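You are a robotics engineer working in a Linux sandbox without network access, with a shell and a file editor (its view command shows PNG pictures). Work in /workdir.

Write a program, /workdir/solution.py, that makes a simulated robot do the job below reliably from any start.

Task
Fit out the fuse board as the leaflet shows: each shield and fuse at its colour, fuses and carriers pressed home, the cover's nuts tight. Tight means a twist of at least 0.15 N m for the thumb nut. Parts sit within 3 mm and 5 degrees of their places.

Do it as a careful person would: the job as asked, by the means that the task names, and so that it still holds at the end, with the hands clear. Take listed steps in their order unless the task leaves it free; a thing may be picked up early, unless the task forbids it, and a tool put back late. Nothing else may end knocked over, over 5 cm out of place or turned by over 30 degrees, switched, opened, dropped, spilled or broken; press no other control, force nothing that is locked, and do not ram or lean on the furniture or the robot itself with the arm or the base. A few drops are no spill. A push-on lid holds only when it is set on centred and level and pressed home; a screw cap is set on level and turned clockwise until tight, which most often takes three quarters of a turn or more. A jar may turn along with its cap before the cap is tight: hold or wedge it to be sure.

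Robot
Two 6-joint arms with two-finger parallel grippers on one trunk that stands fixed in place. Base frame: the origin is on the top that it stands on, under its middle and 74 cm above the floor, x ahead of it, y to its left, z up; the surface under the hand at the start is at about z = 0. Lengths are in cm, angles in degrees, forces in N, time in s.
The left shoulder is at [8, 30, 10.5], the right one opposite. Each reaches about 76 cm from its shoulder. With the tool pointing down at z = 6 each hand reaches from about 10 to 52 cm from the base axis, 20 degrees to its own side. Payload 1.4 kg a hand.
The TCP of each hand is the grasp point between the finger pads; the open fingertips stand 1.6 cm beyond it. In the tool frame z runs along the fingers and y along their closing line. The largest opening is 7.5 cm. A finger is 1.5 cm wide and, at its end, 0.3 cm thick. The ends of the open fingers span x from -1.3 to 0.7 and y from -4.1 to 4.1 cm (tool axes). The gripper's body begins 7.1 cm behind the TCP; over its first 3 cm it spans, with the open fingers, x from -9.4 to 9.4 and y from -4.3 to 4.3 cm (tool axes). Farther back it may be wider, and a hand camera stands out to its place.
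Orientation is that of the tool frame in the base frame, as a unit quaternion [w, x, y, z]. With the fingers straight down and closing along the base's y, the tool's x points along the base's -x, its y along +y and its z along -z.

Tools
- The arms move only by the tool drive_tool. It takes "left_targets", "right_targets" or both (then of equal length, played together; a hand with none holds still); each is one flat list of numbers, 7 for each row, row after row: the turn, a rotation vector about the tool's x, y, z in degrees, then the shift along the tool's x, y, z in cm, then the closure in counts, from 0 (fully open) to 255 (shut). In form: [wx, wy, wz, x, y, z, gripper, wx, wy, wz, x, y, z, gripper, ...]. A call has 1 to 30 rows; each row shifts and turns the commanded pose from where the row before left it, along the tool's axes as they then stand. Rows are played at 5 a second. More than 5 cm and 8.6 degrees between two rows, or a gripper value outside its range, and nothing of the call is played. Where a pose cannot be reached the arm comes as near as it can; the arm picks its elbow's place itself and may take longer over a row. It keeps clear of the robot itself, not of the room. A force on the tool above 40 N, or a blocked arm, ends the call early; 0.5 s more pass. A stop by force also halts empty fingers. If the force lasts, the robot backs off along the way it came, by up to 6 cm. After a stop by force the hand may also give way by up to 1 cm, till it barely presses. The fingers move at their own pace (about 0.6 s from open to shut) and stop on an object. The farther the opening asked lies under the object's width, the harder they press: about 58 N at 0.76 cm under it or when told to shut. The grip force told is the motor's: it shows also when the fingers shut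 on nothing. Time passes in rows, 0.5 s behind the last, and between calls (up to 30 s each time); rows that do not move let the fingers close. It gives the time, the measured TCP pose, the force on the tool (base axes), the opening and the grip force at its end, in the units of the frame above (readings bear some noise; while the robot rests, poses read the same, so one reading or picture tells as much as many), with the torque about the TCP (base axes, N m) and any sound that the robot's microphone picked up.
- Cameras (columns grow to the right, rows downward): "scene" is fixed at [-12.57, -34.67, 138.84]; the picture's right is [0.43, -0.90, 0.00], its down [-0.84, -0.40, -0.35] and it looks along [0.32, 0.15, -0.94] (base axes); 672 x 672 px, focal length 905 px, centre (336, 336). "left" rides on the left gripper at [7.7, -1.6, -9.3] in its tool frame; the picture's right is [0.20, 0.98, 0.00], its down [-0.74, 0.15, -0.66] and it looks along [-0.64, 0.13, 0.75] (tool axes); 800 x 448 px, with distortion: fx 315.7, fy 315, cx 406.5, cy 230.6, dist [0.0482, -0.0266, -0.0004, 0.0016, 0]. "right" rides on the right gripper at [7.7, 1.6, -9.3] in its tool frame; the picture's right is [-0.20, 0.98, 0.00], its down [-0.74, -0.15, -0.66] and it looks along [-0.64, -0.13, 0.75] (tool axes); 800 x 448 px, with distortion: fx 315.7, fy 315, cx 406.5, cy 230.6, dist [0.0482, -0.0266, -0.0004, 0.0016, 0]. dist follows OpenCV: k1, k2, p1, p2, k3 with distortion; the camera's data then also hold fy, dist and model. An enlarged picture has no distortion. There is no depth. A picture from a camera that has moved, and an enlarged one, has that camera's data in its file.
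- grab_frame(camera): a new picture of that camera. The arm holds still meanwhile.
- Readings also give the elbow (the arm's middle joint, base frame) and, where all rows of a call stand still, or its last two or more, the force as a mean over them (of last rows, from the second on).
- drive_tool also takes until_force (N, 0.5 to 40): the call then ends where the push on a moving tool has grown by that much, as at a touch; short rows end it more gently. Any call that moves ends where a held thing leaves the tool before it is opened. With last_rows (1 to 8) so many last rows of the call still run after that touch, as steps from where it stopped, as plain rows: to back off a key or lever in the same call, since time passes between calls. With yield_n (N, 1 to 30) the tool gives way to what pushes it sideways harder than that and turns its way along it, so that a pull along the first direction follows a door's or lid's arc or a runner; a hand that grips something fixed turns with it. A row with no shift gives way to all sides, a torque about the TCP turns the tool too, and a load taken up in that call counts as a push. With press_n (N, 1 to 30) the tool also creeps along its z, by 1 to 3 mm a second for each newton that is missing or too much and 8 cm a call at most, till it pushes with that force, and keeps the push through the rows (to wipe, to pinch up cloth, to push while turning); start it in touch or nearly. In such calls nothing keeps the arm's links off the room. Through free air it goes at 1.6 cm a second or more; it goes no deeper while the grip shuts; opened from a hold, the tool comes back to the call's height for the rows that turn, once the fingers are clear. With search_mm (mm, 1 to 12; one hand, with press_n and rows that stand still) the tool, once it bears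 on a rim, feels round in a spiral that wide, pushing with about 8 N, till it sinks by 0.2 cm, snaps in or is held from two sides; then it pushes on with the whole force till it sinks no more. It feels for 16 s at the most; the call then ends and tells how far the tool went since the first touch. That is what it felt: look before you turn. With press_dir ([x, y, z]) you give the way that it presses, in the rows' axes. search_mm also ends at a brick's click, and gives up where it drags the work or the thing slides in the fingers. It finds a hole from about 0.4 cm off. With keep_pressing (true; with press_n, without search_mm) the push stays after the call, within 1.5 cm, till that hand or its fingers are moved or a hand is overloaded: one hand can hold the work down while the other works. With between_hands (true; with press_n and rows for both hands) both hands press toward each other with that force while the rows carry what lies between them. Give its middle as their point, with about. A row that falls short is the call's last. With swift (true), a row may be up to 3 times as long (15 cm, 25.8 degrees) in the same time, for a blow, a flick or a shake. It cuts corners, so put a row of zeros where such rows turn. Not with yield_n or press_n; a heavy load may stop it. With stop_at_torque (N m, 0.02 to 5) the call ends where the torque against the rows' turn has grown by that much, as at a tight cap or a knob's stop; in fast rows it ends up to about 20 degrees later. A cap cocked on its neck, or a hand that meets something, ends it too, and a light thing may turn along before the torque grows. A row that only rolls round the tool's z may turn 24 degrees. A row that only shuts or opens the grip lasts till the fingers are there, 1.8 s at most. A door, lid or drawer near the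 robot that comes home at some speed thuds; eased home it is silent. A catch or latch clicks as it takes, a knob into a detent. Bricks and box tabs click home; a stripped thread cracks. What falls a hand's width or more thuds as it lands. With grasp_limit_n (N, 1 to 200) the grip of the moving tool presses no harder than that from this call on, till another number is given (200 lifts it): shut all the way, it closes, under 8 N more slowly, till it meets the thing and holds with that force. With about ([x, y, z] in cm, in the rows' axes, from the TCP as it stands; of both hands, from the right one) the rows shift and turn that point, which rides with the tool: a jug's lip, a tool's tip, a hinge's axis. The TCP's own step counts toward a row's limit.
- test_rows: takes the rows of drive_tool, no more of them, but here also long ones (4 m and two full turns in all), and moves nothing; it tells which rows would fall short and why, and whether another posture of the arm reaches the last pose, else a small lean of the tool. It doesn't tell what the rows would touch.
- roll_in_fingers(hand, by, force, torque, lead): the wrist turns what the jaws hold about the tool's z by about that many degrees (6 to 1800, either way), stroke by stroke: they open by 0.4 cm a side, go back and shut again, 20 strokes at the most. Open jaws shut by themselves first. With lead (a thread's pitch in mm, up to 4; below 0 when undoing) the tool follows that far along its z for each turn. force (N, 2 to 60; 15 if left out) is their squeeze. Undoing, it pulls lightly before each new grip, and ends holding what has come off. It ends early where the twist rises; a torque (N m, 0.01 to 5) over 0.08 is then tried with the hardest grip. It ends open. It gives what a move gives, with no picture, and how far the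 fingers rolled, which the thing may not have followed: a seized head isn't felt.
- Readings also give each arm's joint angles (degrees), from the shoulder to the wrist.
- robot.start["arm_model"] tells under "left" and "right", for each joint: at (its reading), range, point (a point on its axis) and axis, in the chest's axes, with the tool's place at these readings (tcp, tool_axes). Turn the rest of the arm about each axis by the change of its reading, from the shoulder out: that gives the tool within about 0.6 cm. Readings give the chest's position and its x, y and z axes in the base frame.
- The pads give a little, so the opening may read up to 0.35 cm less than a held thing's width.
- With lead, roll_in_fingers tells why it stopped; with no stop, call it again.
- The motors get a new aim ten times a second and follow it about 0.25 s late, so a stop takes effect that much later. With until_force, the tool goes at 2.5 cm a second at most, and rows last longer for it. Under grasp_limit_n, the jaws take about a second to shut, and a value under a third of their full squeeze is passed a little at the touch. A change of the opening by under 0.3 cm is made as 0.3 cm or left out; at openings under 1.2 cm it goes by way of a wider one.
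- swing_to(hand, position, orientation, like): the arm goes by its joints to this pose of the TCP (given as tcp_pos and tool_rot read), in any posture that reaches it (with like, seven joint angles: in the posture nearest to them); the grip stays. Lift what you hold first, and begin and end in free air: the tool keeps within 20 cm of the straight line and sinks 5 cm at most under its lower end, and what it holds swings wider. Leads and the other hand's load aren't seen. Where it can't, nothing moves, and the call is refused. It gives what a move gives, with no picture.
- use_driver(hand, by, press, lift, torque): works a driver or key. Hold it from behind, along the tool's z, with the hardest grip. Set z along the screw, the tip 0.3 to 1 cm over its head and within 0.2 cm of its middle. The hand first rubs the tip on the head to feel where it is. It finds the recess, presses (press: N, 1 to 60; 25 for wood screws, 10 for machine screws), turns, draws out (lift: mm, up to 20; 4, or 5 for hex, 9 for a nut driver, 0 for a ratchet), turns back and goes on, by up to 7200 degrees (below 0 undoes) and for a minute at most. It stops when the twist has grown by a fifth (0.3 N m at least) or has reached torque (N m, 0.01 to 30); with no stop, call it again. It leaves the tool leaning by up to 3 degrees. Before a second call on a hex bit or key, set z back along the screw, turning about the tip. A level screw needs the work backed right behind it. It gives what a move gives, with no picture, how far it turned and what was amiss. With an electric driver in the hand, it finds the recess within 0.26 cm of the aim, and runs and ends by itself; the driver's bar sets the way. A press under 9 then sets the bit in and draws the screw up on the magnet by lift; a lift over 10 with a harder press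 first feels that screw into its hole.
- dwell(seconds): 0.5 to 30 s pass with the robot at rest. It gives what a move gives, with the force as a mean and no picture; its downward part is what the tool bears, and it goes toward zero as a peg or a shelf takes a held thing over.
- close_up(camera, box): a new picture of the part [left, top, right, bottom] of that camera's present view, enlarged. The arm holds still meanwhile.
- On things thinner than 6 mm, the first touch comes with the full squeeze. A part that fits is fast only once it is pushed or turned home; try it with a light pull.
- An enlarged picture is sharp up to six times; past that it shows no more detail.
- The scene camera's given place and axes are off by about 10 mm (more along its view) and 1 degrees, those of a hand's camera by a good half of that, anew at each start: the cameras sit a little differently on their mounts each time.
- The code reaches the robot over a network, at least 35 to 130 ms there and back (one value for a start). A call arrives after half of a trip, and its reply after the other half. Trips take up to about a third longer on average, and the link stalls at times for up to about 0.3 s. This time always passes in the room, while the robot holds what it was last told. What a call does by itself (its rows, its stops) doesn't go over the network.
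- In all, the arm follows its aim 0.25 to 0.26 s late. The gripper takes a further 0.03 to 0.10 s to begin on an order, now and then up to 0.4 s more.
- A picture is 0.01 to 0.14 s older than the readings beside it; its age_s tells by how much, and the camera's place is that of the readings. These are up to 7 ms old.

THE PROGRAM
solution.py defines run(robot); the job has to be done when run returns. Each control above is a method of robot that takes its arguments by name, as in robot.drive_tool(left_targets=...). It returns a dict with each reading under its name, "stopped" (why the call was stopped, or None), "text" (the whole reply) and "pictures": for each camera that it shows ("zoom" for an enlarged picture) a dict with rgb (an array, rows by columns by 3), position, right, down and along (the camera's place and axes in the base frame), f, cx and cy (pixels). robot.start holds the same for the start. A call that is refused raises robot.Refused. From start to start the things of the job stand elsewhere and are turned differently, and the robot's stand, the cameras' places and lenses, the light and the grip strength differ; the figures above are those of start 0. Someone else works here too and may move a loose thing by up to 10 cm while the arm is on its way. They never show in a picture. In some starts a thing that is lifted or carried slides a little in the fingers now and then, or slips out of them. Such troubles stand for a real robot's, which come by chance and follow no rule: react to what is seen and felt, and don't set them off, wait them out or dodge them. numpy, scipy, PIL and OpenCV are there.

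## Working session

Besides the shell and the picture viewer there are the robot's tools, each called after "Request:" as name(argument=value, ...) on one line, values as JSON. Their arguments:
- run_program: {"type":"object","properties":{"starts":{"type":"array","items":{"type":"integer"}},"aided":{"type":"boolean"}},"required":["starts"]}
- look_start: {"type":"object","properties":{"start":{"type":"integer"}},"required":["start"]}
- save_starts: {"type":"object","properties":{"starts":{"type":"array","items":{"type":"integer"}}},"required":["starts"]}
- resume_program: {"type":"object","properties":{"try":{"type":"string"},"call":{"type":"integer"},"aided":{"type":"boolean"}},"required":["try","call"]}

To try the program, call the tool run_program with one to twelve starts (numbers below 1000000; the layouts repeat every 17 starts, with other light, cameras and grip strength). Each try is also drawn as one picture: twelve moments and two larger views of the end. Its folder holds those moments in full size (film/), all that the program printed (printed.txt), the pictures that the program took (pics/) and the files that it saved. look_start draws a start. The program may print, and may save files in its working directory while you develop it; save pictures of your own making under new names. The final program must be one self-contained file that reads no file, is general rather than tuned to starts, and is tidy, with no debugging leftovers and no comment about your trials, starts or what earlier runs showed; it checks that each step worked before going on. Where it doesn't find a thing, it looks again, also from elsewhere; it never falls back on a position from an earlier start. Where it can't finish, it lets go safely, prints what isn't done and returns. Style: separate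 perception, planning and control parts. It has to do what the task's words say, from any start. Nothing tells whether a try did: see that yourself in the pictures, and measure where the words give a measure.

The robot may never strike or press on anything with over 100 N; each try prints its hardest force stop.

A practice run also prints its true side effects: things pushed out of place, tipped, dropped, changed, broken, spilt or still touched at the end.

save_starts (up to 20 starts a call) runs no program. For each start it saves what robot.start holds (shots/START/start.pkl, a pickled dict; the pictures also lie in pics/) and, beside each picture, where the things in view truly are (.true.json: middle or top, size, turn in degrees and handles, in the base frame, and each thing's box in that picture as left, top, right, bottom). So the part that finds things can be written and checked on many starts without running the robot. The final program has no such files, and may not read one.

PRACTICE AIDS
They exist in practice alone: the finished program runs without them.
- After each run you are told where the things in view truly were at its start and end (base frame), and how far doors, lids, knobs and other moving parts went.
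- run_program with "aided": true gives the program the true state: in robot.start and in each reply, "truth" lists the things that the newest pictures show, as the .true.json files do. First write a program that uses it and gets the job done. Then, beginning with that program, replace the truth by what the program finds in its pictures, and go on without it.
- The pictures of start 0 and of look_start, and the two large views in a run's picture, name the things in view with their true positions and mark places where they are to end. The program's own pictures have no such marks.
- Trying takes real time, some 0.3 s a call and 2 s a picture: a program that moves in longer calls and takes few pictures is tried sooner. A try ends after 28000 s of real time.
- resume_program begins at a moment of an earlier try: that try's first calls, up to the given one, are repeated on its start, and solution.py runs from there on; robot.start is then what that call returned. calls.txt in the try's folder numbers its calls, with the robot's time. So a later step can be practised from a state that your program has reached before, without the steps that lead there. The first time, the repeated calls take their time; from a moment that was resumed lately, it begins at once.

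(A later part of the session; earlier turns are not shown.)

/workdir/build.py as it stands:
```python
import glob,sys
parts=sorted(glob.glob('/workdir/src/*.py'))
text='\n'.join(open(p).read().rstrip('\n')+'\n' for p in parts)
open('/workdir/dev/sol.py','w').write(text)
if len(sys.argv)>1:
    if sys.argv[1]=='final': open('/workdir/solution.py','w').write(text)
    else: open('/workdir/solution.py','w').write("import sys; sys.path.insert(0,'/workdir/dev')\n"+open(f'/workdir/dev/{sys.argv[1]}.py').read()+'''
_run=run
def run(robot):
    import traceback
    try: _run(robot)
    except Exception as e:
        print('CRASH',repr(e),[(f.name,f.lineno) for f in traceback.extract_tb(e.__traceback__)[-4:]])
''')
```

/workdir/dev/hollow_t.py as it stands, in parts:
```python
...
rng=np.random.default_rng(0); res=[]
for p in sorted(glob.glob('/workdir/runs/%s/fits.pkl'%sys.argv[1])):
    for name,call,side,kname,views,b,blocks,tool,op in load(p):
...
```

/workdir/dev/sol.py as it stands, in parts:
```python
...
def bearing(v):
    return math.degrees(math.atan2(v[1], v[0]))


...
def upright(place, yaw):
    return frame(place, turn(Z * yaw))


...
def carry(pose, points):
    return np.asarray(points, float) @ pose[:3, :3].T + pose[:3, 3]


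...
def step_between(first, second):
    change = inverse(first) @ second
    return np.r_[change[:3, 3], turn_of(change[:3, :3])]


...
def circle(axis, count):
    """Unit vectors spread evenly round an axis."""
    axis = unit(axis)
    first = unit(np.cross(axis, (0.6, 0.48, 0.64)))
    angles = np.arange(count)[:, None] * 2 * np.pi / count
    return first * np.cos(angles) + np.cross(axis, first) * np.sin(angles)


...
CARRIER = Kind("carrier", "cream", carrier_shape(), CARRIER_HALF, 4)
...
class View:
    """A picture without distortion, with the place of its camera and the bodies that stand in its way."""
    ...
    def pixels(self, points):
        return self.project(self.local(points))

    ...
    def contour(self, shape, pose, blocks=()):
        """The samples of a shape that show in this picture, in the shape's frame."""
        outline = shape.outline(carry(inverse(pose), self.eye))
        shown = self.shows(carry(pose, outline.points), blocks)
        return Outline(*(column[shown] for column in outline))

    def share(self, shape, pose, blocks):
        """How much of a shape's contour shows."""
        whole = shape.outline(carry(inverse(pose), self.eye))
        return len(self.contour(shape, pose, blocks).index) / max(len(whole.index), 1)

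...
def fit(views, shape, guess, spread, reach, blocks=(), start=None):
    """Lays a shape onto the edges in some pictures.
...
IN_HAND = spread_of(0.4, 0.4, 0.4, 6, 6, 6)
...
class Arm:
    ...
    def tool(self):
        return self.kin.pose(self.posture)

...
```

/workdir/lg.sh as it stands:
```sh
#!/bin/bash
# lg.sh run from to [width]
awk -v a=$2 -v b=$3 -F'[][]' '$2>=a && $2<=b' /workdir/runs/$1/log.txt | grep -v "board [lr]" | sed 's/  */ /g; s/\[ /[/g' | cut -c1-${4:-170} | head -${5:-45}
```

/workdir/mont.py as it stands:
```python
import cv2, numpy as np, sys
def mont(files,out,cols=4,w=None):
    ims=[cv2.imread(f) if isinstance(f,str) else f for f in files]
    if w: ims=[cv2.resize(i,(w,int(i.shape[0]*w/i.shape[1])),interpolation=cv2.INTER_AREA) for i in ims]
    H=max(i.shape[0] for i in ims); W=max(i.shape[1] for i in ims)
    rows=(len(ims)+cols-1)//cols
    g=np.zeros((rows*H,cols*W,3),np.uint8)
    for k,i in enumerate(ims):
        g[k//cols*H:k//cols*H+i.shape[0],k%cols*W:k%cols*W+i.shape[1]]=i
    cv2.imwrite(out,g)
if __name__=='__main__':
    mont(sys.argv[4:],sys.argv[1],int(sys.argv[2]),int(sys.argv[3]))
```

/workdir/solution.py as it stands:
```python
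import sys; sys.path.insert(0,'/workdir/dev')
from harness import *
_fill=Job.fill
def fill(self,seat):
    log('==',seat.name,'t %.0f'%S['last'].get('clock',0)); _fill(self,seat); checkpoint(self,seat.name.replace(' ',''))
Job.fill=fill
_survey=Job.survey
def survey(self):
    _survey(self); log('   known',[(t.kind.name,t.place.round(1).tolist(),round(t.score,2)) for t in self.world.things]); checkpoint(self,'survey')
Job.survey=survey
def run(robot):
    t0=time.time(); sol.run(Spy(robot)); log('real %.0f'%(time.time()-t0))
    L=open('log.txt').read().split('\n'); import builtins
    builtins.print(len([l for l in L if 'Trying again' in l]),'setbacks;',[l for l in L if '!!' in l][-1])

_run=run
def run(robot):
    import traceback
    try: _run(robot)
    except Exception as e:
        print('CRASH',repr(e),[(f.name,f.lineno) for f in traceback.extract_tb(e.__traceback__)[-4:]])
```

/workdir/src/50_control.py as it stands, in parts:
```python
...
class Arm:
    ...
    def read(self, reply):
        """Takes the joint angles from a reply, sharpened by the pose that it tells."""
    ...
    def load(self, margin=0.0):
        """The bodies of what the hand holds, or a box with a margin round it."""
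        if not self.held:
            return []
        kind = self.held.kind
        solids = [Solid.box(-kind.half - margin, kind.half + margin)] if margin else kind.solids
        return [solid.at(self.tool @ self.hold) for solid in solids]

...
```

View /workdir/v/a.png

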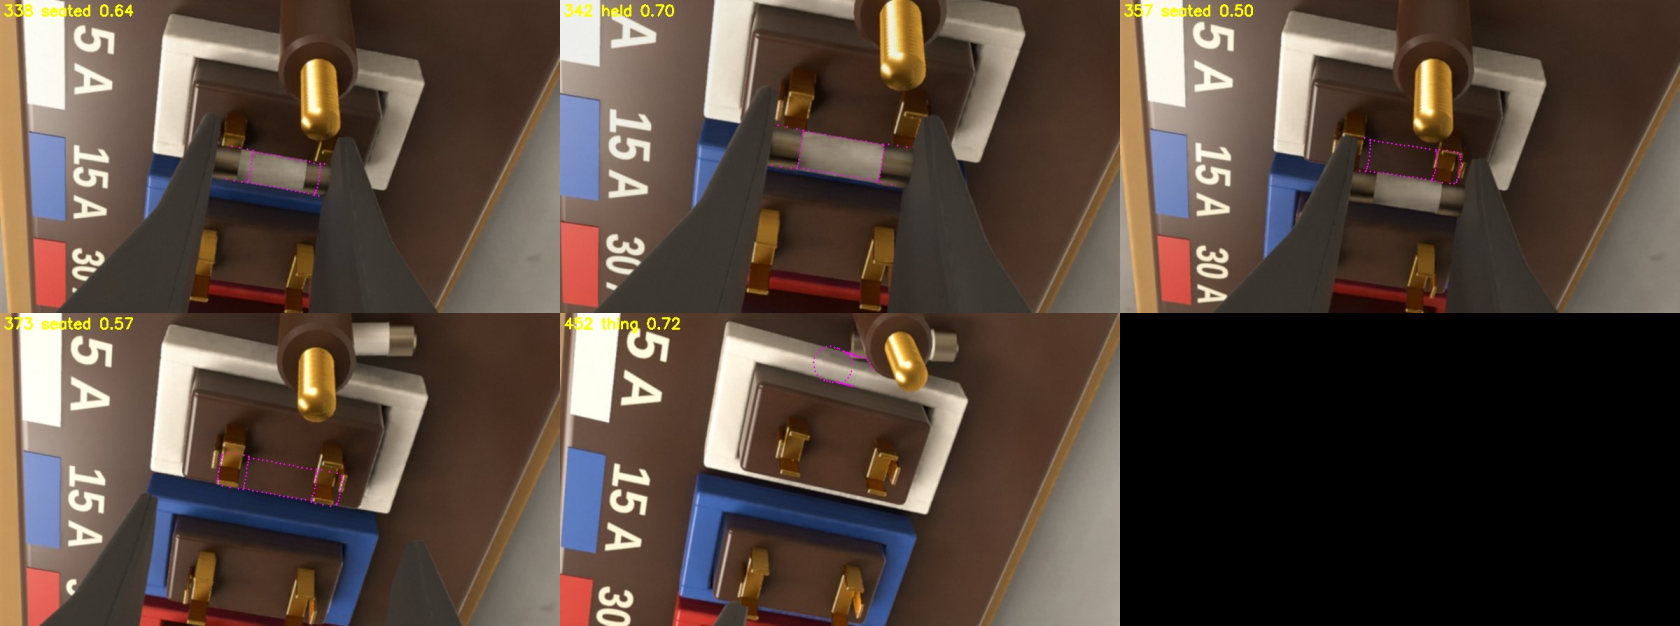

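```bash
cd /workdir; sed -n 1,135p src/22_things.py; python3 - <<'Q'
import pickle,sys
sys.path.insert(0,'/workdir/dev')
import numpy as np
np.set_printoptions(precision=2,suppress=True,linewidth=200)
for r,lo,hi in(('070_start131',320,360),):
    f=open('runs/%s/lag.pkl'%r,'rb')
    while True:
        try: x=pickle.load(f)
        except EOFError: break
        if lo<=x[0]<=hi: print(x[0],x[4]-x[5],x[9][:3],x[8][1:3])
Q
grep "board l" runs/070_start131/log.txt | awk -F'[][]' '$2>=300 && $2<=375' | sed 's/  */ /g' | cut -c1-150
```

```text
COLOURS = ("white", "blue", "red", "green")
TINTS = {"white": (1, 1, 1), "blue": (-0.5, -0.3, 0.8), "red": (0.8, -0.45, -0.4), "green": (-0.6, 0.7, -0.3),
         "cream": (0.6, 0.55, -0.3), "brass": (0.5, 0.1, -0.85), "wood": (0.5, 0.0, -0.85), "dark": (-1, -1, -1)}

# The board's frame: the origin on the table under the middle of the slots, x from white to green.
SLOT_PITCH = 3.4
BOARD_TOP = 4.2
PEDESTAL_TOP = 5.9
STUD_X = 8.3
PILLAR_TOP = 8.63
STUD_TOP = 10.14
CLIP_FLOOR = 6.12
CARRIER_LEVEL = 6.8
COVER_LEVEL = 8.3
NUT_LEVEL = 9.82
THREAD = 0.48    # how far a nut is screwed down from where its thread takes

SHIELD_HALF = np.array([1.45, 2.65, 0.5])
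CARRIER_HALF = np.array([1.36, 2.3, 1.59])
COVER_HALF = np.array([9.6, 3.47, 2.6])
COVER_PLATE = 0.85
NUT_HALF = np.array([1.05, 1.05, 0.7])
REST_HALF = np.array([7.5, 2.8, 1.15])
CRADLES = [(x, 0, 0.75) for x in (-5.4, -1.8, 1.8, 5.4)]
CRADLE_FLOOR = 1.265
FUSE_SIZES = {"white": (0.3175, 1.15), "blue": (0.52, 1.3), "red": (0.635, 1.45), "green": (0.835, 1.75)}
# The turns by which a thing that was dropped may topple or lean.
FALLS = {"shield": [Y * 90, X * 90, Y * 45, X * 25], "carrier": [Y * 90, X * 90], "nut": [Y * 90, Y * 180]}


def slot_x(slot):
    return (slot - 1.5) * SLOT_PITCH


def mouth(kind):
    """How far above its seat a fuse lies on its clips before it is pressed in."""
    return 0.35 + 0.6 * kind.half[0]


def board_shape():
    shape = Shape()
    for slot, step in enumerate([(1, 1, 1), (-0.1, 0.35, 0.93), (1, 0, 0), (-0.2, 0.95, 0.2)]):
        x = slot_x(slot)
        shape.patch((x - 1.3, -5.52), (x + 1.3, -4.71), BOARD_TOP + 0.02, (12, 4), step)
        shape.box((x - 1, -1.9, BOARD_TOP - 1), (x + 1, 1.9, PEDESTAL_TOP), (5, 8, 0), ANY, 0.2, False, weight=0.3)
    shape.box((-12.11, -7.5, 0.1), (16.93, 7.5, 1.14), (40, 24, 2), (0.3, -0.2, -0.9), 0.15)
    shape.box((-10.18, -5.76, 1.14), (14.96, 5.76, BOARD_TOP), (40, 20, 4), (-1, -0.9, -0.6), 0.46)
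    shape.box((10.9, -3, BOARD_TOP), (13.9, 3, 5.11), (8, 16, 2), (1, 1, 0.8), 0.12)
    shape.box((11.8, -1.79, 5.11), (12.97, -0.44, 6.14), (4, 4, 2), (0, -1, -0.8), 0.15)
    for x in (-STUD_X, STUD_X):
        shape.rod((x, 0, BOARD_TOP), (x, 0, PILLAR_TOP), 0.56, 10, ANY)
        shape.rim((x, 0, PILLAR_TOP), Z, 0.56, 16, ANY, 0.05)
        shape.rod((x, 0, PILLAR_TOP), (x, 0, STUD_TOP - 0.1), 0.25, 6, ANY)
    return shape


def shield_shape(colour):
    shape, step = Shape(), TINTS[colour]
    (width, length, height), inner_width, inner_length, radius = SHIELD_HALF, 1.07, 1.97, 0.08
    shape.box(-SHIELD_HALF, SHIELD_HALF, (12, 20, 4), step, radius, solid=False)
    for sign in (-1, 1):
        xs, ys = sorted((sign * inner_width, sign * width)), sorted((sign * inner_length, sign * length))
        shape.solids.append(Solid.box((xs[0], -length, -height), (xs[1], length, height)))
        shape.solids.append(Solid.box((-width, ys[0], -height), (width, ys[1], height)))
        x, y = sign * (inner_width + radius), sign * (inner_length + radius)
        for up in (-1, 1):
            z = up * (height - radius)
            shape.edge((x, -inner_length, z), (x, inner_length, z), Z * up, -X * sign, 14, step, radius)
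            shape.edge((-inner_width, y, z), (inner_width, y, z), Z * up, -Y * sign, 8, step, radius)
    return shape


def fuse_shape(colour):
    shape, step = Shape(), TINTS[colour]
    radius, length = FUSE_SIZES[colour]
    body = length - 0.5
    shape.rod(-Y * body, Y * body, radius - 0.02, 14, step)
    for way in (-Y, Y):
        shape.rod(way * body, way * length, radius, 3, ANY, 0.5)
        shape.rim(way * length, way, radius, 24, ANY, 0.05, weight=0.5)
        shape.band(way * body, way, radius, 28, step)
    return shape


def carrier_shape():
    shape = Shape()
    shape.box(-CARRIER_HALF, CARRIER_HALF, (12, 20, 14), TINTS["cream"], 0.08)
    return shape


def cover_shape():
    """The cover is clear; its dark frames, its handle and its holes show."""
    shape, step = Shape(), (-0.3, -0.68, -0.68)
    length, width, height = COVER_HALF
    shape.box((-length, -width, 0.71), (length, width, COVER_PLATE), (30, 12, 0), step, 0.03, False, False)
    shape.patch((-9.02, -2.89), (9.02, 2.89), COVER_PLATE, (30, 10), step, -1)
    shape.box((-2.465, -0.565, COVER_PLATE), (2.465, 0.565, height), (14, 4, 4), step, 0.15)
    for sign in (-1, 1):
        for x, y, z, side in ((length, width, 0.71, -Z), (9.5, 3.35, -1.96, Z), (9.5, 3.35, -height, -Z)):
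            shape.edge((-x, sign * y, z), (x, sign * y, z), Y * sign, side, 24, step, style=PAINT)
            shape.edge((sign * x, -y, z), (sign * x, y, z), X * sign, side, 10, step, style=PAINT)
        shape.rim(np.array([sign * STUD_X, 0, 0.8]), Z, 0.34, 12, TINTS["dark"], style=PAINT, weight=0.5)
    return shape


def nut_shape(glaring=False):
    shape, step = Shape(), TINTS["brass"]
    knurls, top, underside = 1.16, Z * NUT_HALF[2], -Z * 0.25
    shape.rod(underside, top, knurls, 6, step, 0.5)
    shape.rim(underside, -Z, knurls, 36, step, 0.02, weight=0.5)
    shape.rim(top, Z, knurls, 36, TINTS["white"] if glaring else step, 0.02, weight=0.5)
    shape.rim(top, Z, knurls, 36, TINTS["white"] if glaring else ANY, style=PAINT, weight=0.5)
    shape.rim(top, Z, 0.3, 24, ANY, style=PAINT)
    return shape


def toppled_nut_shape():
    """A nut with its hub, which doesn't show while it stands."""
    shape, foot = nut_shape(), -Z * NUT_HALF[2]
    shape.rod(foot, -Z * 0.25, 0.71, 3, ANY, 0.5)
    shape.rim(foot, -Z, 0.71, 24, ANY, style=PAINT)
    shape.rim(foot, -Z, 0.3, 24, ANY, style=PAINT)
    return shape


def rest_shape():
    shape = Shape()
    length, width, height = REST_HALF
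    shape.box(-REST_HALF, (length, width, 1.0 - height), (30, 12, 2), TINTS["wood"], 0.15)
    return shape


def cradle(radius, length):
    """The side plates and end tabs between which a fuse lies in the rest, in the fuse's frame."""
320 [-0.21  0.76  0.77 -0.66 -0.27 -0.31] [-0.02 -0.04 -0.48] ['glide', 'lower']
321 [-0.15 -1.01  0.04 -0.05 -0.12 -0.2 ] [-0.06  0.06 -0.06] ['glide', 'start_fuse']
325 [-0.09 -0.63  0.25  0.02 -0.08 -0.19] [-0.03  0.   -0.14] ['glide', 'settle']
326 [-0.07  0.77  0.14  0.12 -0.07 -0.21] [ 0.01 -0.   -0.15] ['glide', 'settle']
327 [-0.05  0.04 -0.14 -0.13 -0.07 -0.19] [-0.02  0.04  0.22] ['glide', 'settle']
328 [-0.07 -1.02  0.55 -0.13 -0.09 -0.2 ] [-0.03  0.04  0.03] ['glide', 'settle']
329 [-0.07 -1.22  0.79 -0.27 -0.09 -0.2 ] [-0.03  0.04  0.03] ['glide', 'settle']
330 [-0.04 -1.16  0.84 -0.42 -0.16 -0.19] [ 0.05  0.01 -0.06] ['glide', 'settle']
331 [ 0.04 -0.33 -0.15  0.09  0.12 -0.21] [ 0.18 -0.17 -0.08] ['glide', 'settle']
332 [ 0.23  0.89 -0.79  0.38  0.29 -0.11] [ 0.15 -0.09 -0.15] ['glide', 'settle']
333 [ 0.05  0.67 -0.73  0.44  0.3   0.11] [-0.05 -0.1   0.05] ['glide', 'settle']
339 [ 0.02 -0.79 -0.68  0.19 -0.17 -0.07] [ 0.09 -0.06  0.07] ['glide', 'start_fuse']
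343 [-0.16 -0.32 -0.16  0.02 -0.1  -0.  ] [ 0.09 -0.08 -0.05] ['glide', 'settle']
344 [-0.29  1.03 -1.05  0.5  -0.23  0.1 ] [ 0.06 -0.12 -0.07] ['glide', 'settle']
345 [-0.15  0.73 -0.88  0.32 -0.   -0.01] [ 0.06 -0.04  0.08] ['glide', 'settle']
346 [ 0.14 -0.62  0.11 -0.01  0.13  0.04] [0.02 0.06 0.04] ['glide', 'settle']
347 [ 0.05 -0.63  0.15 -0.04 -0.01  0.11] [-0.04 -0.02  0.01] ['glide', 'settle']
348 [-0.22 -0.68  0.12  0.01  0.28  0.09] [-0.02 -0.04  0.05] ['glide', 'settle']
349 [-0.06 -0.71  0.47 -0.31  0.3   0.12] [ 0.04  0.05 -0.12] ['glide', 'settle']
350 [ 0.05 -0.67  0.24 -0.32  0.03  0.02] [ 0.1  -0.06  0.  ] ['glide', 'settle']
351 [-0.24 -0.66 -0.17 -0.29 -0.06 -0.16] [-0.22  0.17 -0.29] ['glide', 'settle']
359 [-0.13 -0.58 -0.96  0.51  0.34  0.1 ] [ 0.22 -0.02  0.14] ['glide', 'rise']
360 [ 0.15  1.24 -0.98  0.64  0.04  0.03] [ 0.14 -0.04 -0.05] ['glide', 'press_home']
[302] board l 0.87 [32.28 0.86 -0.01] slope 0.2 yaw -89.6 off [-0.07 0.08 0.01 -0.12 0.1 -0.13] B [ 32.19 0.75 -89.58]
[308] board l 0.85 [32.23 0.79 0.07] slope 0.1 yaw -89.7 off [-0.03 0.03 0.05 -0.08 0. -0.09] B [ 32.19 0.75 -89.59]
[323] board l 0.87 [32.14 0.79 -0.02] slope 0.2 yaw -89.8 off [-0.02 -0.02 0. -0.13 0.11 -0.17] B [ 32.19 0.75 -89.59]
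[337] board l 0.87 [32.31 0.79 0.08] slope 0.3 yaw -89.5 off [-0.03 0.07 0.05 -0.09 -0.2 0.02] B [ 32.19 0.76 -89.59]
[341] board l 0.87 [32.24 0.85 -0.01] slope 0.2 yaw -89.6 off [-0.05 0.04 -0. -0.21 -0.01 -0.01] B [ 32.19 0.77 -89.59]
[356] board l 0.85 [32.15 0.8 -0.11] slope 0.3 yaw -89.7 off [-0.01 -0.01 -0.07 -0.14 0.14 -0.09] B [ 32.19 0.77 -89.6 ]
[372] board l 0.87 [32.24 0.77 0.04] slope 0.1 yaw -89.6 off [ 0. 0.03 0.03 -0.12 -0. -0.02] B [ 32.2 0.77 -89.6 ]
```

```bash
cd /workdir; cat > dev/fl.py <<'Q'
import sys,pickle; sys.path.insert(0,'/workdir/dev')
from sol import *
np.set_printoptions(precision=2,suppress=True,linewidth=200)
def load(run,names=None,lo=0,hi=99999):
    f=open('/workdir/runs/%s/fits.pkl'%run,'rb')
    while True:
        try: x=pickle.load(f)
        except EOFError: return
        if (names is None or x[0] in names) and lo<=x[1]<=hi: yield x
def views(x):
    out=[]
    for png,f,c,p,b in x[4]:
        raw=cv2.imdecode(png,1); v=View(raw,f,c,p,b); v.raw=raw; out.append(v)
    return out
def draw(v,items,tag=''):
    im=np.ascontiguousarray(v.raw[...,::-1]).copy()
    for k,(shape,pose) in enumerate(items):
        for u in v.pixels(carry(pose,v.contour(shape,pose).points)): cv2.circle(im,tuple(u.round().astype(int).tolist()),2,[(255,0,255),(0,255,0),(255,255,0)][k%3],-1)
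    cv2.putText(im,tag,(5,22),0,.7,(0,255,255),2); return im
Q
python3 build.py; python3 - <<'Q'
import sys; sys.path.insert(0,'/workdir/dev')
from fl import *
xs=list(load('070_start134',None,987,994))
th=xs[0]; h=xs[-1]; v=views(h)[0]; tool=h[7]
print(th[0],th[5].pose[:3,3],h[0],tool[:3,3])
yaw=bearing(th[5].pose[:3,0])
g=upright(tool[:3,3]-Z*1.75,yaw)
ims=[]
for reach in(0.12,0.3,0.6):
    f=fit([v],CARRIER.shape,g,IN_HAND,reach); print(reach,f.score,step_between(g,f.pose),len(v.contour(CARRIER.shape,f.pose).index)); ims.append(draw(v,[(CARRIER.shape,g),(CARRIER.shape,f.pose)],'%.2f'%f.score))
print(len(v.contour(CARRIER.shape,h[5].pose).index), v.share(CARRIER.shape,h[5].pose,()), v.share(CARRIER.shape,g,()))
cv2.imwrite('v/a.png',np.hstack(ims[:2]))
Q
```

```text
thing [20.19  6.01  1.79] held [20.21  6.08  5.64]
0.12 0.4675324675324675 [0.01 0.03 0.02 0.39 0.45 0.16] 74
0.3 0.4675324675324675 [0.02 0.03 0.03 0.37 0.49 0.12] 74
0.6 0.4675324675324675 [0.01 0.03 0.02 0.39 0.45 0.16] 74
27 0.6136363636363636 0.8043478260869565
```

View /workdir/v/a.png

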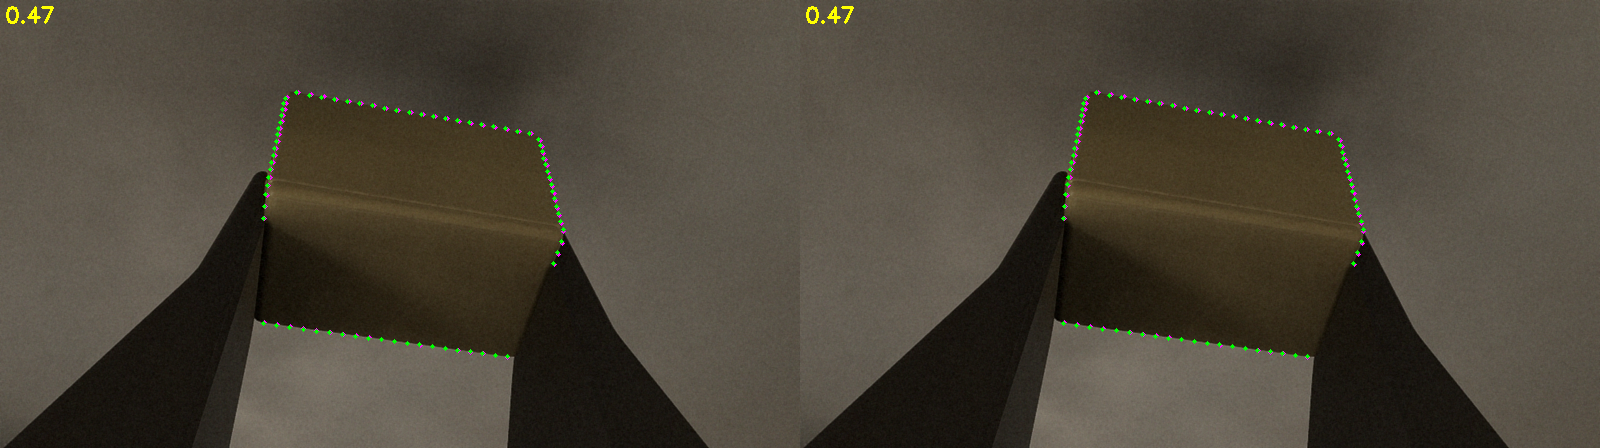

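```bash
cd /workdir; python3 - <<'Q'
import pickle,sys,glob,re,collections
import numpy as np
np.set_printoptions(precision=2,suppress=True,linewidth=200)
rows=[]
for d in sorted(glob.glob('runs/0[5-7]*')):
    try: f=open(d+'/lag.pkl','rb')
    except: continue
    L=[]
    while True:
        try: L.append(pickle.load(f))
        except EOFError: break
    log=open(d+'/log.txt').read()
    seat={int(m[1]):(m[2],m[3],m[4]) for m in re.finditer(r'\[(\d+)\] >> seated (\w+) fuse (None|\[[^\]]*\]) (.*)',log)}
    for a,b in zip(L,L[1:]):
        if 'start_fuse' in a[8] and 'settle' in a[8] and b[0]-a[0]>3 and 'line_up' not in a[8]:
            k=[n for n in seat if a[0]<n<b[0]]
            if k: rows.append((d[5:],a[0],seat[k[0]][0],a[9][:3],seat[k[0]][1],seat[k[0]][2]))
print(len(rows))
for c in('white','blue','red','green'):
    R=[r for r in rows if r[2]==c]; e=np.array([r[3] for r in R])
    print(c,len(R),'rms',e.std(0),'>0.1:',(np.abs(e[:,:2]).max(1)>0.1).sum())
n=collections.Counter((r[0],r[2]) for r in rows)
print({c:collections.Counter(v for k,v in n.items() if k[1]==c) for c in('white','blue','red','green')})
for r in rows:
    if n[r[0],r[2]]>1 : print(r[0],r[1],r[2],r[3],re.sub(' +',' ',r[4])[:22],r[5][2:24])
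Q
grep -h "!! Trying" runs/0[5-7]*/log.txt | sed 's/^\[[0-9]*\] //' | cut -c1-70 | sort | uniq -c | sort -rn | head -24
```

```text
130
white 44 rms [0.05 0.05 0.06] >0.1: 5
blue 35 rms [0.05 0.05 0.06] >0.1: 8
red 26 rms [0.05 0.06 0.04] >0.1: 9
green 25 rms [0.08 0.05 0.05] >0.1: 10
{'white': Counter({1: 15, 2: 9, 4: 2, 3: 1}), 'blue': Counter({1: 20, 2: 3, 4: 1, 5: 1}), 'red': Counter({1: 24, 2: 1}), 'green': Counter({1: 23, 2: 1})}
062_start101 379 white [0.08 0.1  0.03] [ 0. -0.11 0.31 -7.88  [32.4, -24.9, 6.8], 91
062_start101 397 white [-0.02  0.03  0.05] [ 0. -0. 0.3 -7.71 0.6 [32.5, -24.9, 6.8], 90
062_start101 493 blue [ 0.03 -0.02 -0.02] [-0. -0.07 0.38 -6.41  [32.5, -28.3, 7.1], 90
062_start101 512 blue [ 0.04 -0.02  0.08] [-0. -0.03 0.38 -6.16  [32.5, -28.3, 7.1], 90
062_start115 486 blue [0.06 0.1  0.07] [-0. -0.18 0.55 -4.61  [32.3, -28.4, 7.3], -8
062_start115 504 blue [0.02 0.   0.1 ] [-0. -0.08 0.37 -5.63  [32.5, -28.3, 7.0], -8
062_start115 527 blue [-0.02 -0.02  0.  ] [-0. -0.08 0.38 -5.94  [32.5, -28.3, 7.1], -8
062_start115 550 blue [ 0.05 -0.08 -0.18] [-0. -0.04 0.39 -5.44  [32.5, -28.3, 7.1], -9
067_start111 316 white [0.   0.03 0.06] [-0. -0.09 0.26 -6.64  [32.5, 15.1, 6.7], -89
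067_start111 334 white [ 0.05  0.02 -0.04] [ 0. 0.01 0.25 -7.66 0 [32.6, 15.1, 6.7], -90
067_start113 488 blue [ 0.02 -0.03 -0.13] None [32.2, 31.4, 7.3], -90
067_start113 507 blue [-0.02 -0.04 -0.02] [ 0. -0.08 0.35 -6.81  [32.5, 31.7, 7.0], -90
067_start117 418 white [-0.   -0.01  0.02] [-0. -0.1 0.31 -7.91 0 [32.4, 35.1, 6.7], 91.
067_start117 436 white [ 0.    0.03 -0.1 ] [-0. -0.07 0.32 -9.66  [32.5, 35.1, 6.8], 91.
067_start117 455 white [ 0.05 -0.06  0.01] [ 0. -0.08 0.32 -8.1 - [32.5, 35.1, 6.8], 91.
067_start117 474 white [ 0.07 -0.01  0.06] [-0. 0.01 0.3 -9.43 0. [32.6, 35.1, 6.7], 91.
067_start117 558 blue [ 0.07 -0.04  0.03] [ 0. -0.09 0.39 -5.61  [32.5, 31.7, 7.1], -90
067_start117 577 blue [ 0.07 -0.    0.02] [ 0. -0.05 0.4 -5.73 - [32.5, 31.7, 7.1], -90
067_start121 403 white [ 0.   -0.07  0.13] [ 0. -0.08 0.29 -7.17  [32.5, 5.1, 6.7], -89.
067_start121 419 white [0.01 0.02 0.09] [ 0. 0.08 0.4 -3.75 -0 [32.6, 5.1, 6.8], -90.
067_start121 438 white [0.03 0.01 0.03] [-0. -0.11 0.37 -5.8 - [32.4, 5.1, 6.8], -89.
067_start121 457 white [ 0.    0.02 -0.03] [-0. 0.02 0.35 -6.13 - [32.6, 5.1, 6.8], -89.
067_start123 415 white [ 0.05 -0.04 -0.05] [-0. -0.09 0.33 -5.9 - [32.4, -4.9, 6.8], 90.
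067_start123 431 white [0.12 0.04 0.01] [-0. -0.04 0.33 -6.18  [32.5, -4.9, 6.8], 90.
069_start124 439 white [0.07 0.01 0.01] [-0. -0.07 0.32 -7.76  [32.5, -24.9, 6.8], -9
069_start124 457 white [0.02 0.03 0.01] [-0. -0.05 0.32 -8.45  [32.5, -24.9, 6.8], -9
069_start125 429 white [ 0.06  0.04 -0.  ] [ 0. -0.1 0.3 -9.65 0. [32.5, -4.9, 6.7], 91.
069_start125 446 white [0.08 0.04 0.04] [ 0. -0.01 0.34 -10.85 [32.5, -4.9, 6.7], 91.
069_start125 532 blue [-0.05  0.02  0.08] [-0. -0.08 0.44 -6.29  [32.5, -8.3, 7.1], 88.
069_start125 563 blue [-0.04 -0.02  0.02] [-0. -0.08 0.48 -6.79  [32.5, -8.3, 7.2], 88.
069_start125 586 blue [0.07 0.03 0.07] [-0. -0.1 0.48 -6.66 - [32.4, -8.3, 7.2], 88.
069_start125 610 blue [ 0.02 -0.01  0.  ] [-0. -0.09 0.47 -5.83  [32.4, -8.3, 7.1], 89.
069_start125 654 blue [ 0.04 -0.02  0.05] [-0. 0.01 0.46 -5.67 0 [32.6, -8.3, 7.1], 90.
069_start127 641 white [ 0.02 -0.02  0.01] [-0. -0.09 0.28 -9.24  [32.5, 5.1, 6.7], 90.0
069_start127 659 white [-0.02  0.06 -0.11] [-0. -0.11 0.39 -5.41  [32.4, 5.1, 6.8], 87.0
069_start127 680 white [-0.03 -0.1   0.09] [ -0. -0.01 0.35 -11.4 [32.5, 5.1, 6.8], 88.0
070_start129 329 white [ 0.06  0.08 -0.02] [-0. 0.08 0.29 7.69 -0 [32.5, -24.9, 6.7], -8
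070_start129 344 white [ 0.01  0.04 -0.02] [-0. -0.01 0.31 7.36 - [32.5, -24.9, 6.7], -9
070_start130 539 red [-0.04  0.13 -0.08] None [32.7, 28.1, 7.5], 91.
070_start130 561 red [ 0.12 -0.05 -0.01] [ 0. -0.09 0.35 -4.16  [32.5, 28.3, 7.1], 90.
070_start131 333 white [-0.05 -0.1   0.05] [ 0. 0.07 0.52 0.97 0. [32.3, 5.1, 7.0], 91.0
070_start131 351 white [-0.22  0.17 -0.29] [-0. 0.01 0.13 -5.17 - [32.7, 4.7, 7.0], 91.0
070_start133 464 white [ 0.05 -0.04  0.02] [ 0. -0.09 0.28 -8.22  [32.5, 25.1, 6.7], -90
070_start133 482 white [ 0.1   0.06 -0.  ] [ 0. 0. 0.27 -7.43 0.  [32.5, 25.1, 6.7], -90
070_start135 446 white [-0.02 -0.05  0.02] [ 0. -0.01 0.4 -5.42 - [32.4, -24.9, 6.8], -1
070_start135 600 white [-0.03 -0.01 -0.01] [ 0. -0.02 0.3 5.99 0. [32.4, -24.9, 6.7], 95
070_start135 864 green [ 0.1  -0.03 -0.02] [-0. -0.21 0.84 -4.15  [32.3, -35.2, 7.9], 92
070_start135 889 green [-0.11 -0.05 -0.04] [-0. -0.07 0.22 -5.24  [32.5, -35.1, 7.2], 92
     27 !! Trying again: dropped
     17 !! Trying again: no clear way for the right arm
     13 !! Trying again: no hand can take the carrier
     12 !! Trying again: the carrier isn't where it was
     11 !! Trying again: the carrier won't go on
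     10 !! Trying again: the white fuse isn't where it was
      8 !! Trying again: the nut isn't where it was
      5 !! Trying again: there is no place to lay the carrier
      5 !! Trying again: no hand can take the nut
      4 !! Trying again: the blue fuse isn't where it was
      4 !! Trying again: no hand can take the white shield
      3 !! Trying again: the white fuse isn't home
      3 !! Trying again: the right arm stopped: stopped in row 3 (right hand):
      3 !! Trying again: the red fuse has gone
      3 !! Trying again: the left arm stopped: out of reach
      3 !! Trying again: the fingers didn't get hold of the white fuse
      3 !! Trying again: the fingers didn't get hold of the red fuse
      3 !! Trying again: the fingers didn't get hold of the nut
      3 !! Trying again: the fingers didn't get hold of the blue fuse
      3 !! Trying again: no hand can take the white fuse
      2 !! Trying again: the white shield isn't where it was
      2 !! Trying again: the white shield has gone
      2 !! Trying again: the right arm stopped: out of reach
      2 !! Trying again: the right arm doesn't reach that far
```

```bash
cd /workdir; grep "white fuse isn't home\|blue fuse isn't home\|won't start" runs/0[4-7]*/log.txt | cut -c1-120; ./lg.sh 070_start135 430 500 170 40 | grep -v "seated l\|seated r"; sed -n 135,240p src/22_things.py
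```

```text
runs/041_start44/log.txt:[395] !! Trying again: the white fuse isn't home
runs/041_start48/log.txt:[434] !! Trying again: the white fuse isn't home
runs/041_start56/log.txt:[417] !! Trying again: the white fuse isn't home
runs/059_start101/log.txt:[503] !! Trying again: the white fuse isn't home
runs/069_start125/log.txt:[616] !! Trying again: the blue fuse won't start in its clips
runs/070_start131/log.txt:[444] !! Trying again: the white fuse isn't home
runs/070_start135/log.txt:[521] !! Trying again: the white fuse isn't home
[435] lower 1.22 z 8.58 F [0.4 -1.3 7.2] w 2.19
[439] held r 0.75 [30.71 -25.53 7.17] slope 4.9 yaw -91.2 grip [-0. 0.01 1.69 -0. 4.81 0. ] w 2.19
[447] press z 8.37 F [0.42 1.73 11.56] w 2.19
[448] press z 8.13 F [1. 1.19 16.58] w 2.21
[449] press z 8.31 F [0.28 1.37 3.31] w 2.21
[452] >> seated white fuse [0. -0.01 0.4 -5.42 -0.01 -0.31] [([32.4, -24.9, 6.8], -107.0, 104, [6.4, 7.3])]
[458] press z 8.05 F [1.05 0.92 22.32] w 0.0
[459] press z 7.98 F [1.26 1.03 25.63] w 0.0
[460] press z 8.63 F [0.27 0.29 5.3 ] w 0.0
[465] >> seated white fuse [-0. -0.12 0.26 -11.13 -0. -0.14] [([32.4, -24.9, 6.7], -129.0, 103, [6.1, 7.3])]
[470] >> seated white fuse [-0. -0.05 0.23 -3.85 -0. 3.31] [([32.4, -24.9, 6.7], -129.0, 103, [6.1, 7.3])]
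[475] >> seated white fuse [-0. -0.02 0.25 13.08 -0.85 8.2 ] [([32.4, -24.9, 6.7], -129.0, 103, [6.1, 7.3])]
[481] press z 7.91 F [2.05 1.33 25.09] w 0.0
[482] press z 7.84 F [1.37 1.04 29.28] w 0.0
[483] press z 8.57 F [0.24 -0.6 6.7 ] w 0.0
[488] >> seated white fuse [-0. -0.04 0.32 9.7 -0.27 2.54] [([32.4, -24.9, 6.7], -129.0, 103, [6.1, 7.3])]
[493] >> seated white fuse [-0. -0.07 0.24 -5.56 -0. 2.45] [([32.4, -24.9, 6.7], -129.0, 103, [6.1, 7.3])]
[498] >> seated white fuse [-0. -0.02 0.24 12.33 -0.79 7.58] [([32.4, -24.9, 6.7], -129.0, 103, [6.1, 7.3])]
    """The side plates and end tabs between which a fuse lies in the rest, in the fuse's frame."""
    parts = [((-radius - 0.17, length - 0.5, -radius), (radius + 0.17, length - 0.05, 0.22)),
             ((-0.25, length - 0.05, -radius), (0.25, length + 0.45, 0.05))]
    return [Solid.box(*part).at(upright((0, 0, 0), yaw)) for part in parts for yaw in (0, 180)]


def leaflet_shape():
    """The leaflet stands like a tent; its printed face looks along -y."""
    shape = Shape()
    half, foot, top = 21.0, 9.65, np.array([0, 3.6, 26.5])
    low, rise = np.array([0, -foot, 0]), unit(top + Y * foot)
    facing = np.cross(X, rise)
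    shape.edge(low - X * half, low + X * half, facing, -rise, 60, (1, 1, 0.7), style=PAINT)
    for side in (-X, X):
        shape.edge(low + side * half, low + side * half + rise * 16, facing, side, 20, (1, 1, 0.7), style=PAINT)
    shape.solids.append(Solid([corner + side * half for corner in (low, top, Y * foot) for side in (-X, X)]))
    return shape


class Kind:
    """One sort of thing: its shape, its colour, and how high its middle is when it lies on the table."""

    def __init__(self, family, colour, shape, half, count=1):
        self.family, self.colour, self.shape, self.half, self.count = family, colour, shape, np.array(half), count
        self.looks = [shape] + ([nut_shape(glaring=True)] if family == "nut" else [])
        self.toppled_shape = toppled_nut_shape() if family == "nut" else shape
        self.falls = FALLS.get(family, [])
        self.name = "%s %s" % (colour, family) if family in ("shield", "fuse") else family
        self.height = 0.0 if family in ("board", "leaflet") else self.half[2]
        self.depth_doubt = 0.7 if family in ("fuse", "nut") else 0    # the height of small things can't be told so well
        self.flat = 10 if self.depth_doubt else math.degrees(0.38 / self.half.max())    # the slope that passes for level
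        self.solids = shape.solids if family in ("board", "leaflet", "shield") else [Solid.box(-self.half, self.half)]
        if family == "cover":
            self.solids = [Solid.box(-self.half, (*self.half[:2], COVER_PLATE))] + shape.solids

    def rise(self, rotation):
        """How far the middle is above the lowest point when the thing is turned so."""
        return self.half @ np.abs(rotation[2, :3])


BOARD = Kind("board", "brown", board_shape(), (14.5, 7.5, 5))
LEAFLET = Kind("leaflet", "white", leaflet_shape(), (21, 9.65, 13))
REST = Kind("rest", "wood", rest_shape(), REST_HALF)
SHIELDS = [Kind("shield", colour, shield_shape(colour), SHIELD_HALF) for colour in COLOURS]
FUSES = [Kind("fuse", colour, fuse_shape(colour), np.array(FUSE_SIZES[colour])[[0, 1, 0]]) for colour in COLOURS]
CARRIER = Kind("carrier", "cream", carrier_shape(), CARRIER_HALF, 4)
COVER = Kind("cover", "dark", cover_shape(), COVER_HALF)
NUT = Kind("nut", "brass", nut_shape(), NUT_HALF, 2)
LOOSE = [REST, COVER, CARRIER, *SHIELDS, NUT, *FUSES]


# A finger in the tool frame, from its tip back: z, x of its front edge, x of its back edge, thickness.
FINGER = np.array([(1.62, 0.71, -0.65, 0.3), (-1.19, 0.7, -2.85, 0.77), (-4.5, 0.76, -5.4, 2.13),
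                   (-7.1, 0.76, -7.4, 2.13)])
FINGERTIP = FINGER[0, 0]
WIDEST = 7.5


@lru_cache(64)
def finger_shape(opening):
    shape, step = Shape(), TINTS["dark"]
    for sign in (-1, 1):
        def at(x, thickness, z):
            return np.array([x, sign * (opening / 2 + thickness), z])

        inward = -Y * sign
        shape.edge(at(0.71, 0, 1.4), at(0.65, 0, -1), inward, X, 12, step)
        shape.edge(at(0.45, 0, 1.6), at(-0.8, 0, 1.43), inward, Z, 8, step)
        shape.edge(at(-0.8, 0, 1.38), at(-5.03, 0.17, -4), inward, unit((-1, 0, 0.6)), 30, step)
        shape.edge(at(0.7, 0.32, 1.4), at(0.72, 0.77, -1.19), unit((0, sign, 0.2)), X, 16, step)
        shape.edge(at(0.72, 0.77, -1.19), at(0.76, 2.13, -4.5), unit((0, sign, 0.4)), X, 16, step)
    return shape


@lru_cache(64)
def hand_solids(opening):
    """The fingers and the gripper's body in the tool frame, for what they hide from a camera."""
    solids = [Solid.box((-9.4, -4.3, -22), (1.0, 4.3, -7.1))]
    for sign, pair in itertools.product((-1, 1), zip(FINGER, FINGER[1:])):
        solids.append(Solid([(x, sign * (opening / 2 + out), z) for z, front, back, thickness in pair
                             for x in (front, back) for out in (0, thickness)]))
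    return solids


@lru_cache(64)
def finger_points(opening):
    """Points on the fingers' surface, close together near the tips."""
    points = []
    for z in (FINGERTIP, 1.2, 0.7, 0.1, -0.5, -1.2, -2, -3, -4, -5, -6):
        front, back, thickness = (np.interp(-z, -FINGER[:, 0], FINGER[:, k]) for k in (1, 2, 3))
        points += [(x, sign * (opening / 2 + out), z) for x in np.linspace(back, front, 3 + int((front - back) / 0.9))
                   for out in (0, thickness) for sign in (-1, 1)]
    return np.array(points)


def grid(*ranges):
    return np.array(list(itertools.product(*ranges)), float)


def body_points(camera):
    """Points on the gripper's body and on the camera that rides at the given place."""
    body = grid(np.linspace(-9.4, 0.8, 7), np.linspace(-4.3, 4.3, 6), (-7.1, -10))
    wrist = grid((-8.4, -4.4, -0.4), (-4, 0, 4), (-14, -18, -22, -26))
    lens = grid((-1.7, 0, 1.7), (-1.7, 0, 1.7), (-2, 0, 2)) + camera
    return np.vstack([body, wrist, lens, np.linspace((0, 0, -12), camera, 6)])
```

```bash
cd /workdir; python3 mont.py v/a.png 3 560 $(ls runs/070_start135/dbg/* | grep -E "/(04[4-9][0-9])_" | grep -v board | head -3) $(ls runs/067_start121/dbg/* | grep -E "/(04[0-9][0-9])_" | grep seated | head -3)
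```

```text
(no output)
```

View /workdir/v/a.png

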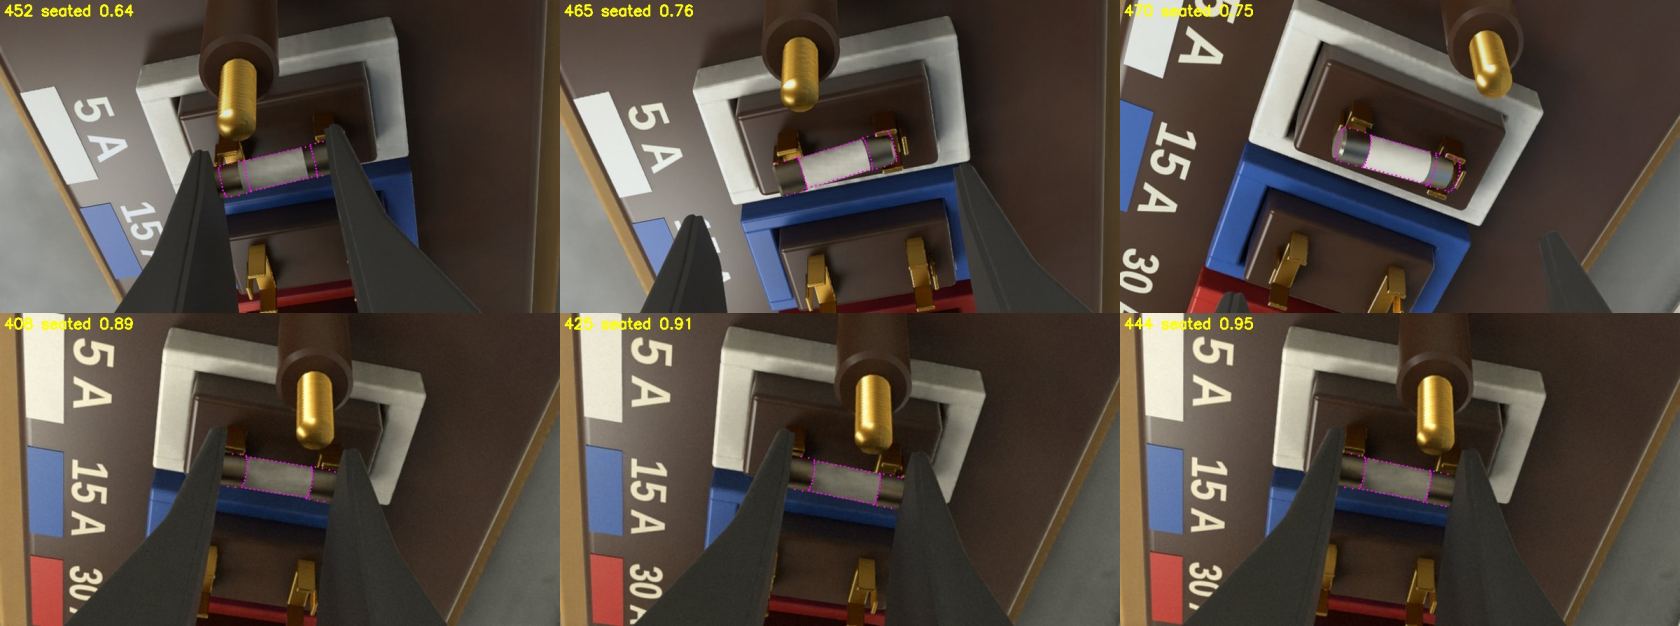

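```bash
cd /workdir; cat > dev/t_fstat.py <<'Q'
import glob,re,sys,numpy as np
np.set_printoptions(precision=2,suppress=True,linewidth=200)
out=[]
for d in sorted(glob.glob('/workdir/runs/'+sys.argv[1])):
    try: L=open(d+'/log.txt').read().split('\n')
    except: continue
    w=None; cur={}
    for l in L:
        m=re.search(r' w ([\d.]+)$',l)
        if m and 'press' in l: w=float(m[1])
        m=re.search(r'seated ([lr]) ',l)
        if m: side=m[1]
        m=re.match(r'\[(\d+)\] >> seated (\w+) fuse (None|\[[^\]]*\]) \[\(\[([^\]]*)\], ([-\d.]+), (\d+), \[([^\]]*)\]',l)
        if m:
            off=None if m[3]=='None' else np.array(m[3][1:-1].split(),float); tr=np.array(m[4].split(','),float)
            cur.setdefault(m[2],[]).append((w>1,off,tr,side,int(m[1])))
    for c,S in cur.items():
        for i,s in enumerate(S):
            if s[0]:
                first=i==0 or not S[i-1][0]
                nxt=S[i+1] if i+1<len(S) else None
                home={'white':6.5,'blue':6.7,'red':6.8,'green':7.0}[c]
                out.append((d[-12:],c,first,s[1],s[2][0]-32.5,s[3],None if nxt is None or nxt[0] else nxt[2][2]<home+0.05,s[2][1],s[4]))
for c in('white','blue','red','green'):
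    for side in 'lr':
        R=[o for o in out if o[1]==c and o[2] and o[3] is not None and o[5]==side]
        if R: print(c,side,len(R),'along %.3f+-%.3f'%(np.mean([o[3][1] for o in R]),np.std([o[3][1] for o in R])),'true %.3f'%np.mean([o[4] for o in R]),'tilt %.1f+-%.1f'%(np.mean([o[3][3] for o in R]),np.std([o[3][3] for o in R])),'h %.2f'%np.mean([o[3][2] for o in R]))
for c in('white','blue'):
  print(c,'ok:',' '.join('%+.2f/%.2f/%+.0f'%(o[3][1],o[3][2],o[3][3]) for o in sorted((o for o in out if o[1]==c and o[6] and o[3] is not None),key=lambda o:o[3][1])))
print('fail:',[(o[0],o[8],o[1],o[3][[1,2,3]].round(2).tolist(),round(o[4],1)) for o in out if o[6] is not None and not o[6] and o[3] is not None])
Q
python3 dev/t_fstat.py '0[4-7]*'
```

```text
white l 22 along -0.030+-0.059 true -0.009 tilt -5.0+-5.1 h 0.32
white r 32 along -0.018+-0.047 true -0.022 tilt -0.9+-7.1 h 0.30
blue l 17 along -0.034+-0.057 true -0.012 tilt -1.5+-5.7 h 0.25
blue r 27 along -0.040+-0.053 true -0.007 tilt -1.5+-5.1 h 0.28
red l 10 along -0.068+-0.030 true -0.010 tilt -4.5+-0.6 h 0.23
red r 30 along -0.025+-0.052 true 0.000 tilt -1.0+-4.6 h 0.28
green l 10 along -0.087+-0.022 true -0.030 tilt -3.4+-1.5 h 0.16
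green r 28 along -0.056+-0.050 true -0.018 tilt -1.8+-3.9 h 0.17
white ok: -0.09/0.23/-7 -0.09/0.19/-6 -0.06/0.21/-7 -0.06/0.28/-7 -0.06/0.16/-6 -0.06/0.37/-8 -0.05/0.15/-8 -0.05/0.42/-6 -0.05/0.27/-7 -0.05/0.32/-8 -0.04/0.26/-7 -0.04/0.33/-6 -0.03/0.20/-6 -0.03/0.14/-6 -0.02/0.46/+7 -0.02/0.44/-8 -0.02/0.36/+8 -0.02/0.29/+8 -0.02/0.30/+6 -0.01/0.22/-7 -0.01/0.21/+6 -0.01/0.22/+7 -0.01/0.34/-11 -0.01/0.35/-11 -0.01/0.39/-7 -0.01/0.31/+7 -0.01/0.26/-8 +0.00/0.28/-8 +0.00/0.27/-7 +0.01/0.31/-8 +0.01/0.23/+6 +0.01/0.26/-7 +0.01/0.28/-8 +0.01/0.14/+7 +0.01/0.25/-7 +0.01/0.25/-8 +0.01/0.30/-9 +0.01/0.13/-5 +0.02/0.15/-10 +0.03/0.38/-6 +0.03/0.52/+6 +0.03/0.30/+5 +0.03/0.30/+13 +0.03/0.40/+7 +0.04/0.35/-7 +0.04/0.38/-4 +0.04/0.29/+9 +0.05/0.18/+7
blue ok: -0.10/0.35/-6 -0.09/0.29/-4 -0.09/0.24/-5 -0.09/0.27/-5 -0.09/0.24/-6 -0.09/0.35/-5 -0.08/0.25/-5 -0.08/0.30/-5 -0.08/0.35/-5 -0.08/0.16/-6 -0.08/0.35/-7 -0.08/0.24/-6 -0.08/0.35/-5 -0.08/0.26/-6 -0.07/0.32/-7 -0.07/0.20/+5 -0.07/0.29/-7 -0.05/0.24/-6 -0.05/0.32/-5 -0.05/0.40/-6 -0.04/0.01/-6 -0.04/0.39/-5 -0.03/0.26/-6 -0.03/0.38/-6 -0.02/0.27/-5 -0.02/0.02/-6 -0.02/0.45/+5 -0.01/0.31/-6 -0.01/0.26/+5 -0.01/0.25/+5 -0.01/0.21/-6 -0.01/0.24/+4 -0.00/0.32/+5 -0.00/0.11/+4 -0.00/0.40/+11 +0.00/0.32/+3 +0.00/0.24/+5 +0.00/0.28/+4 +0.01/0.00/+6 +0.01/0.24/-6 +0.01/0.46/-6 +0.02/0.19/+5 +0.04/0.25/+5 +0.07/0.29/+5 +0.08/0.23/+5 +0.10/0.21/+5
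fail: [('/042_start56', 430, 'white', [0.02, 0.44, 1.5], np.float64(-0.2)), ('/059_start97', 341, 'white', [-0.02, 0.24, -5.42], np.float64(0.0)), ('062_start101', 403, 'white', [-0.0, 0.3, -7.71], np.float64(0.0)), ('067_start121', 463, 'white', [0.02, 0.35, -6.13], np.float64(0.1)), ('070_start135', 452, 'white', [-0.01, 0.4, -5.42], np.float64(-0.1))]
```

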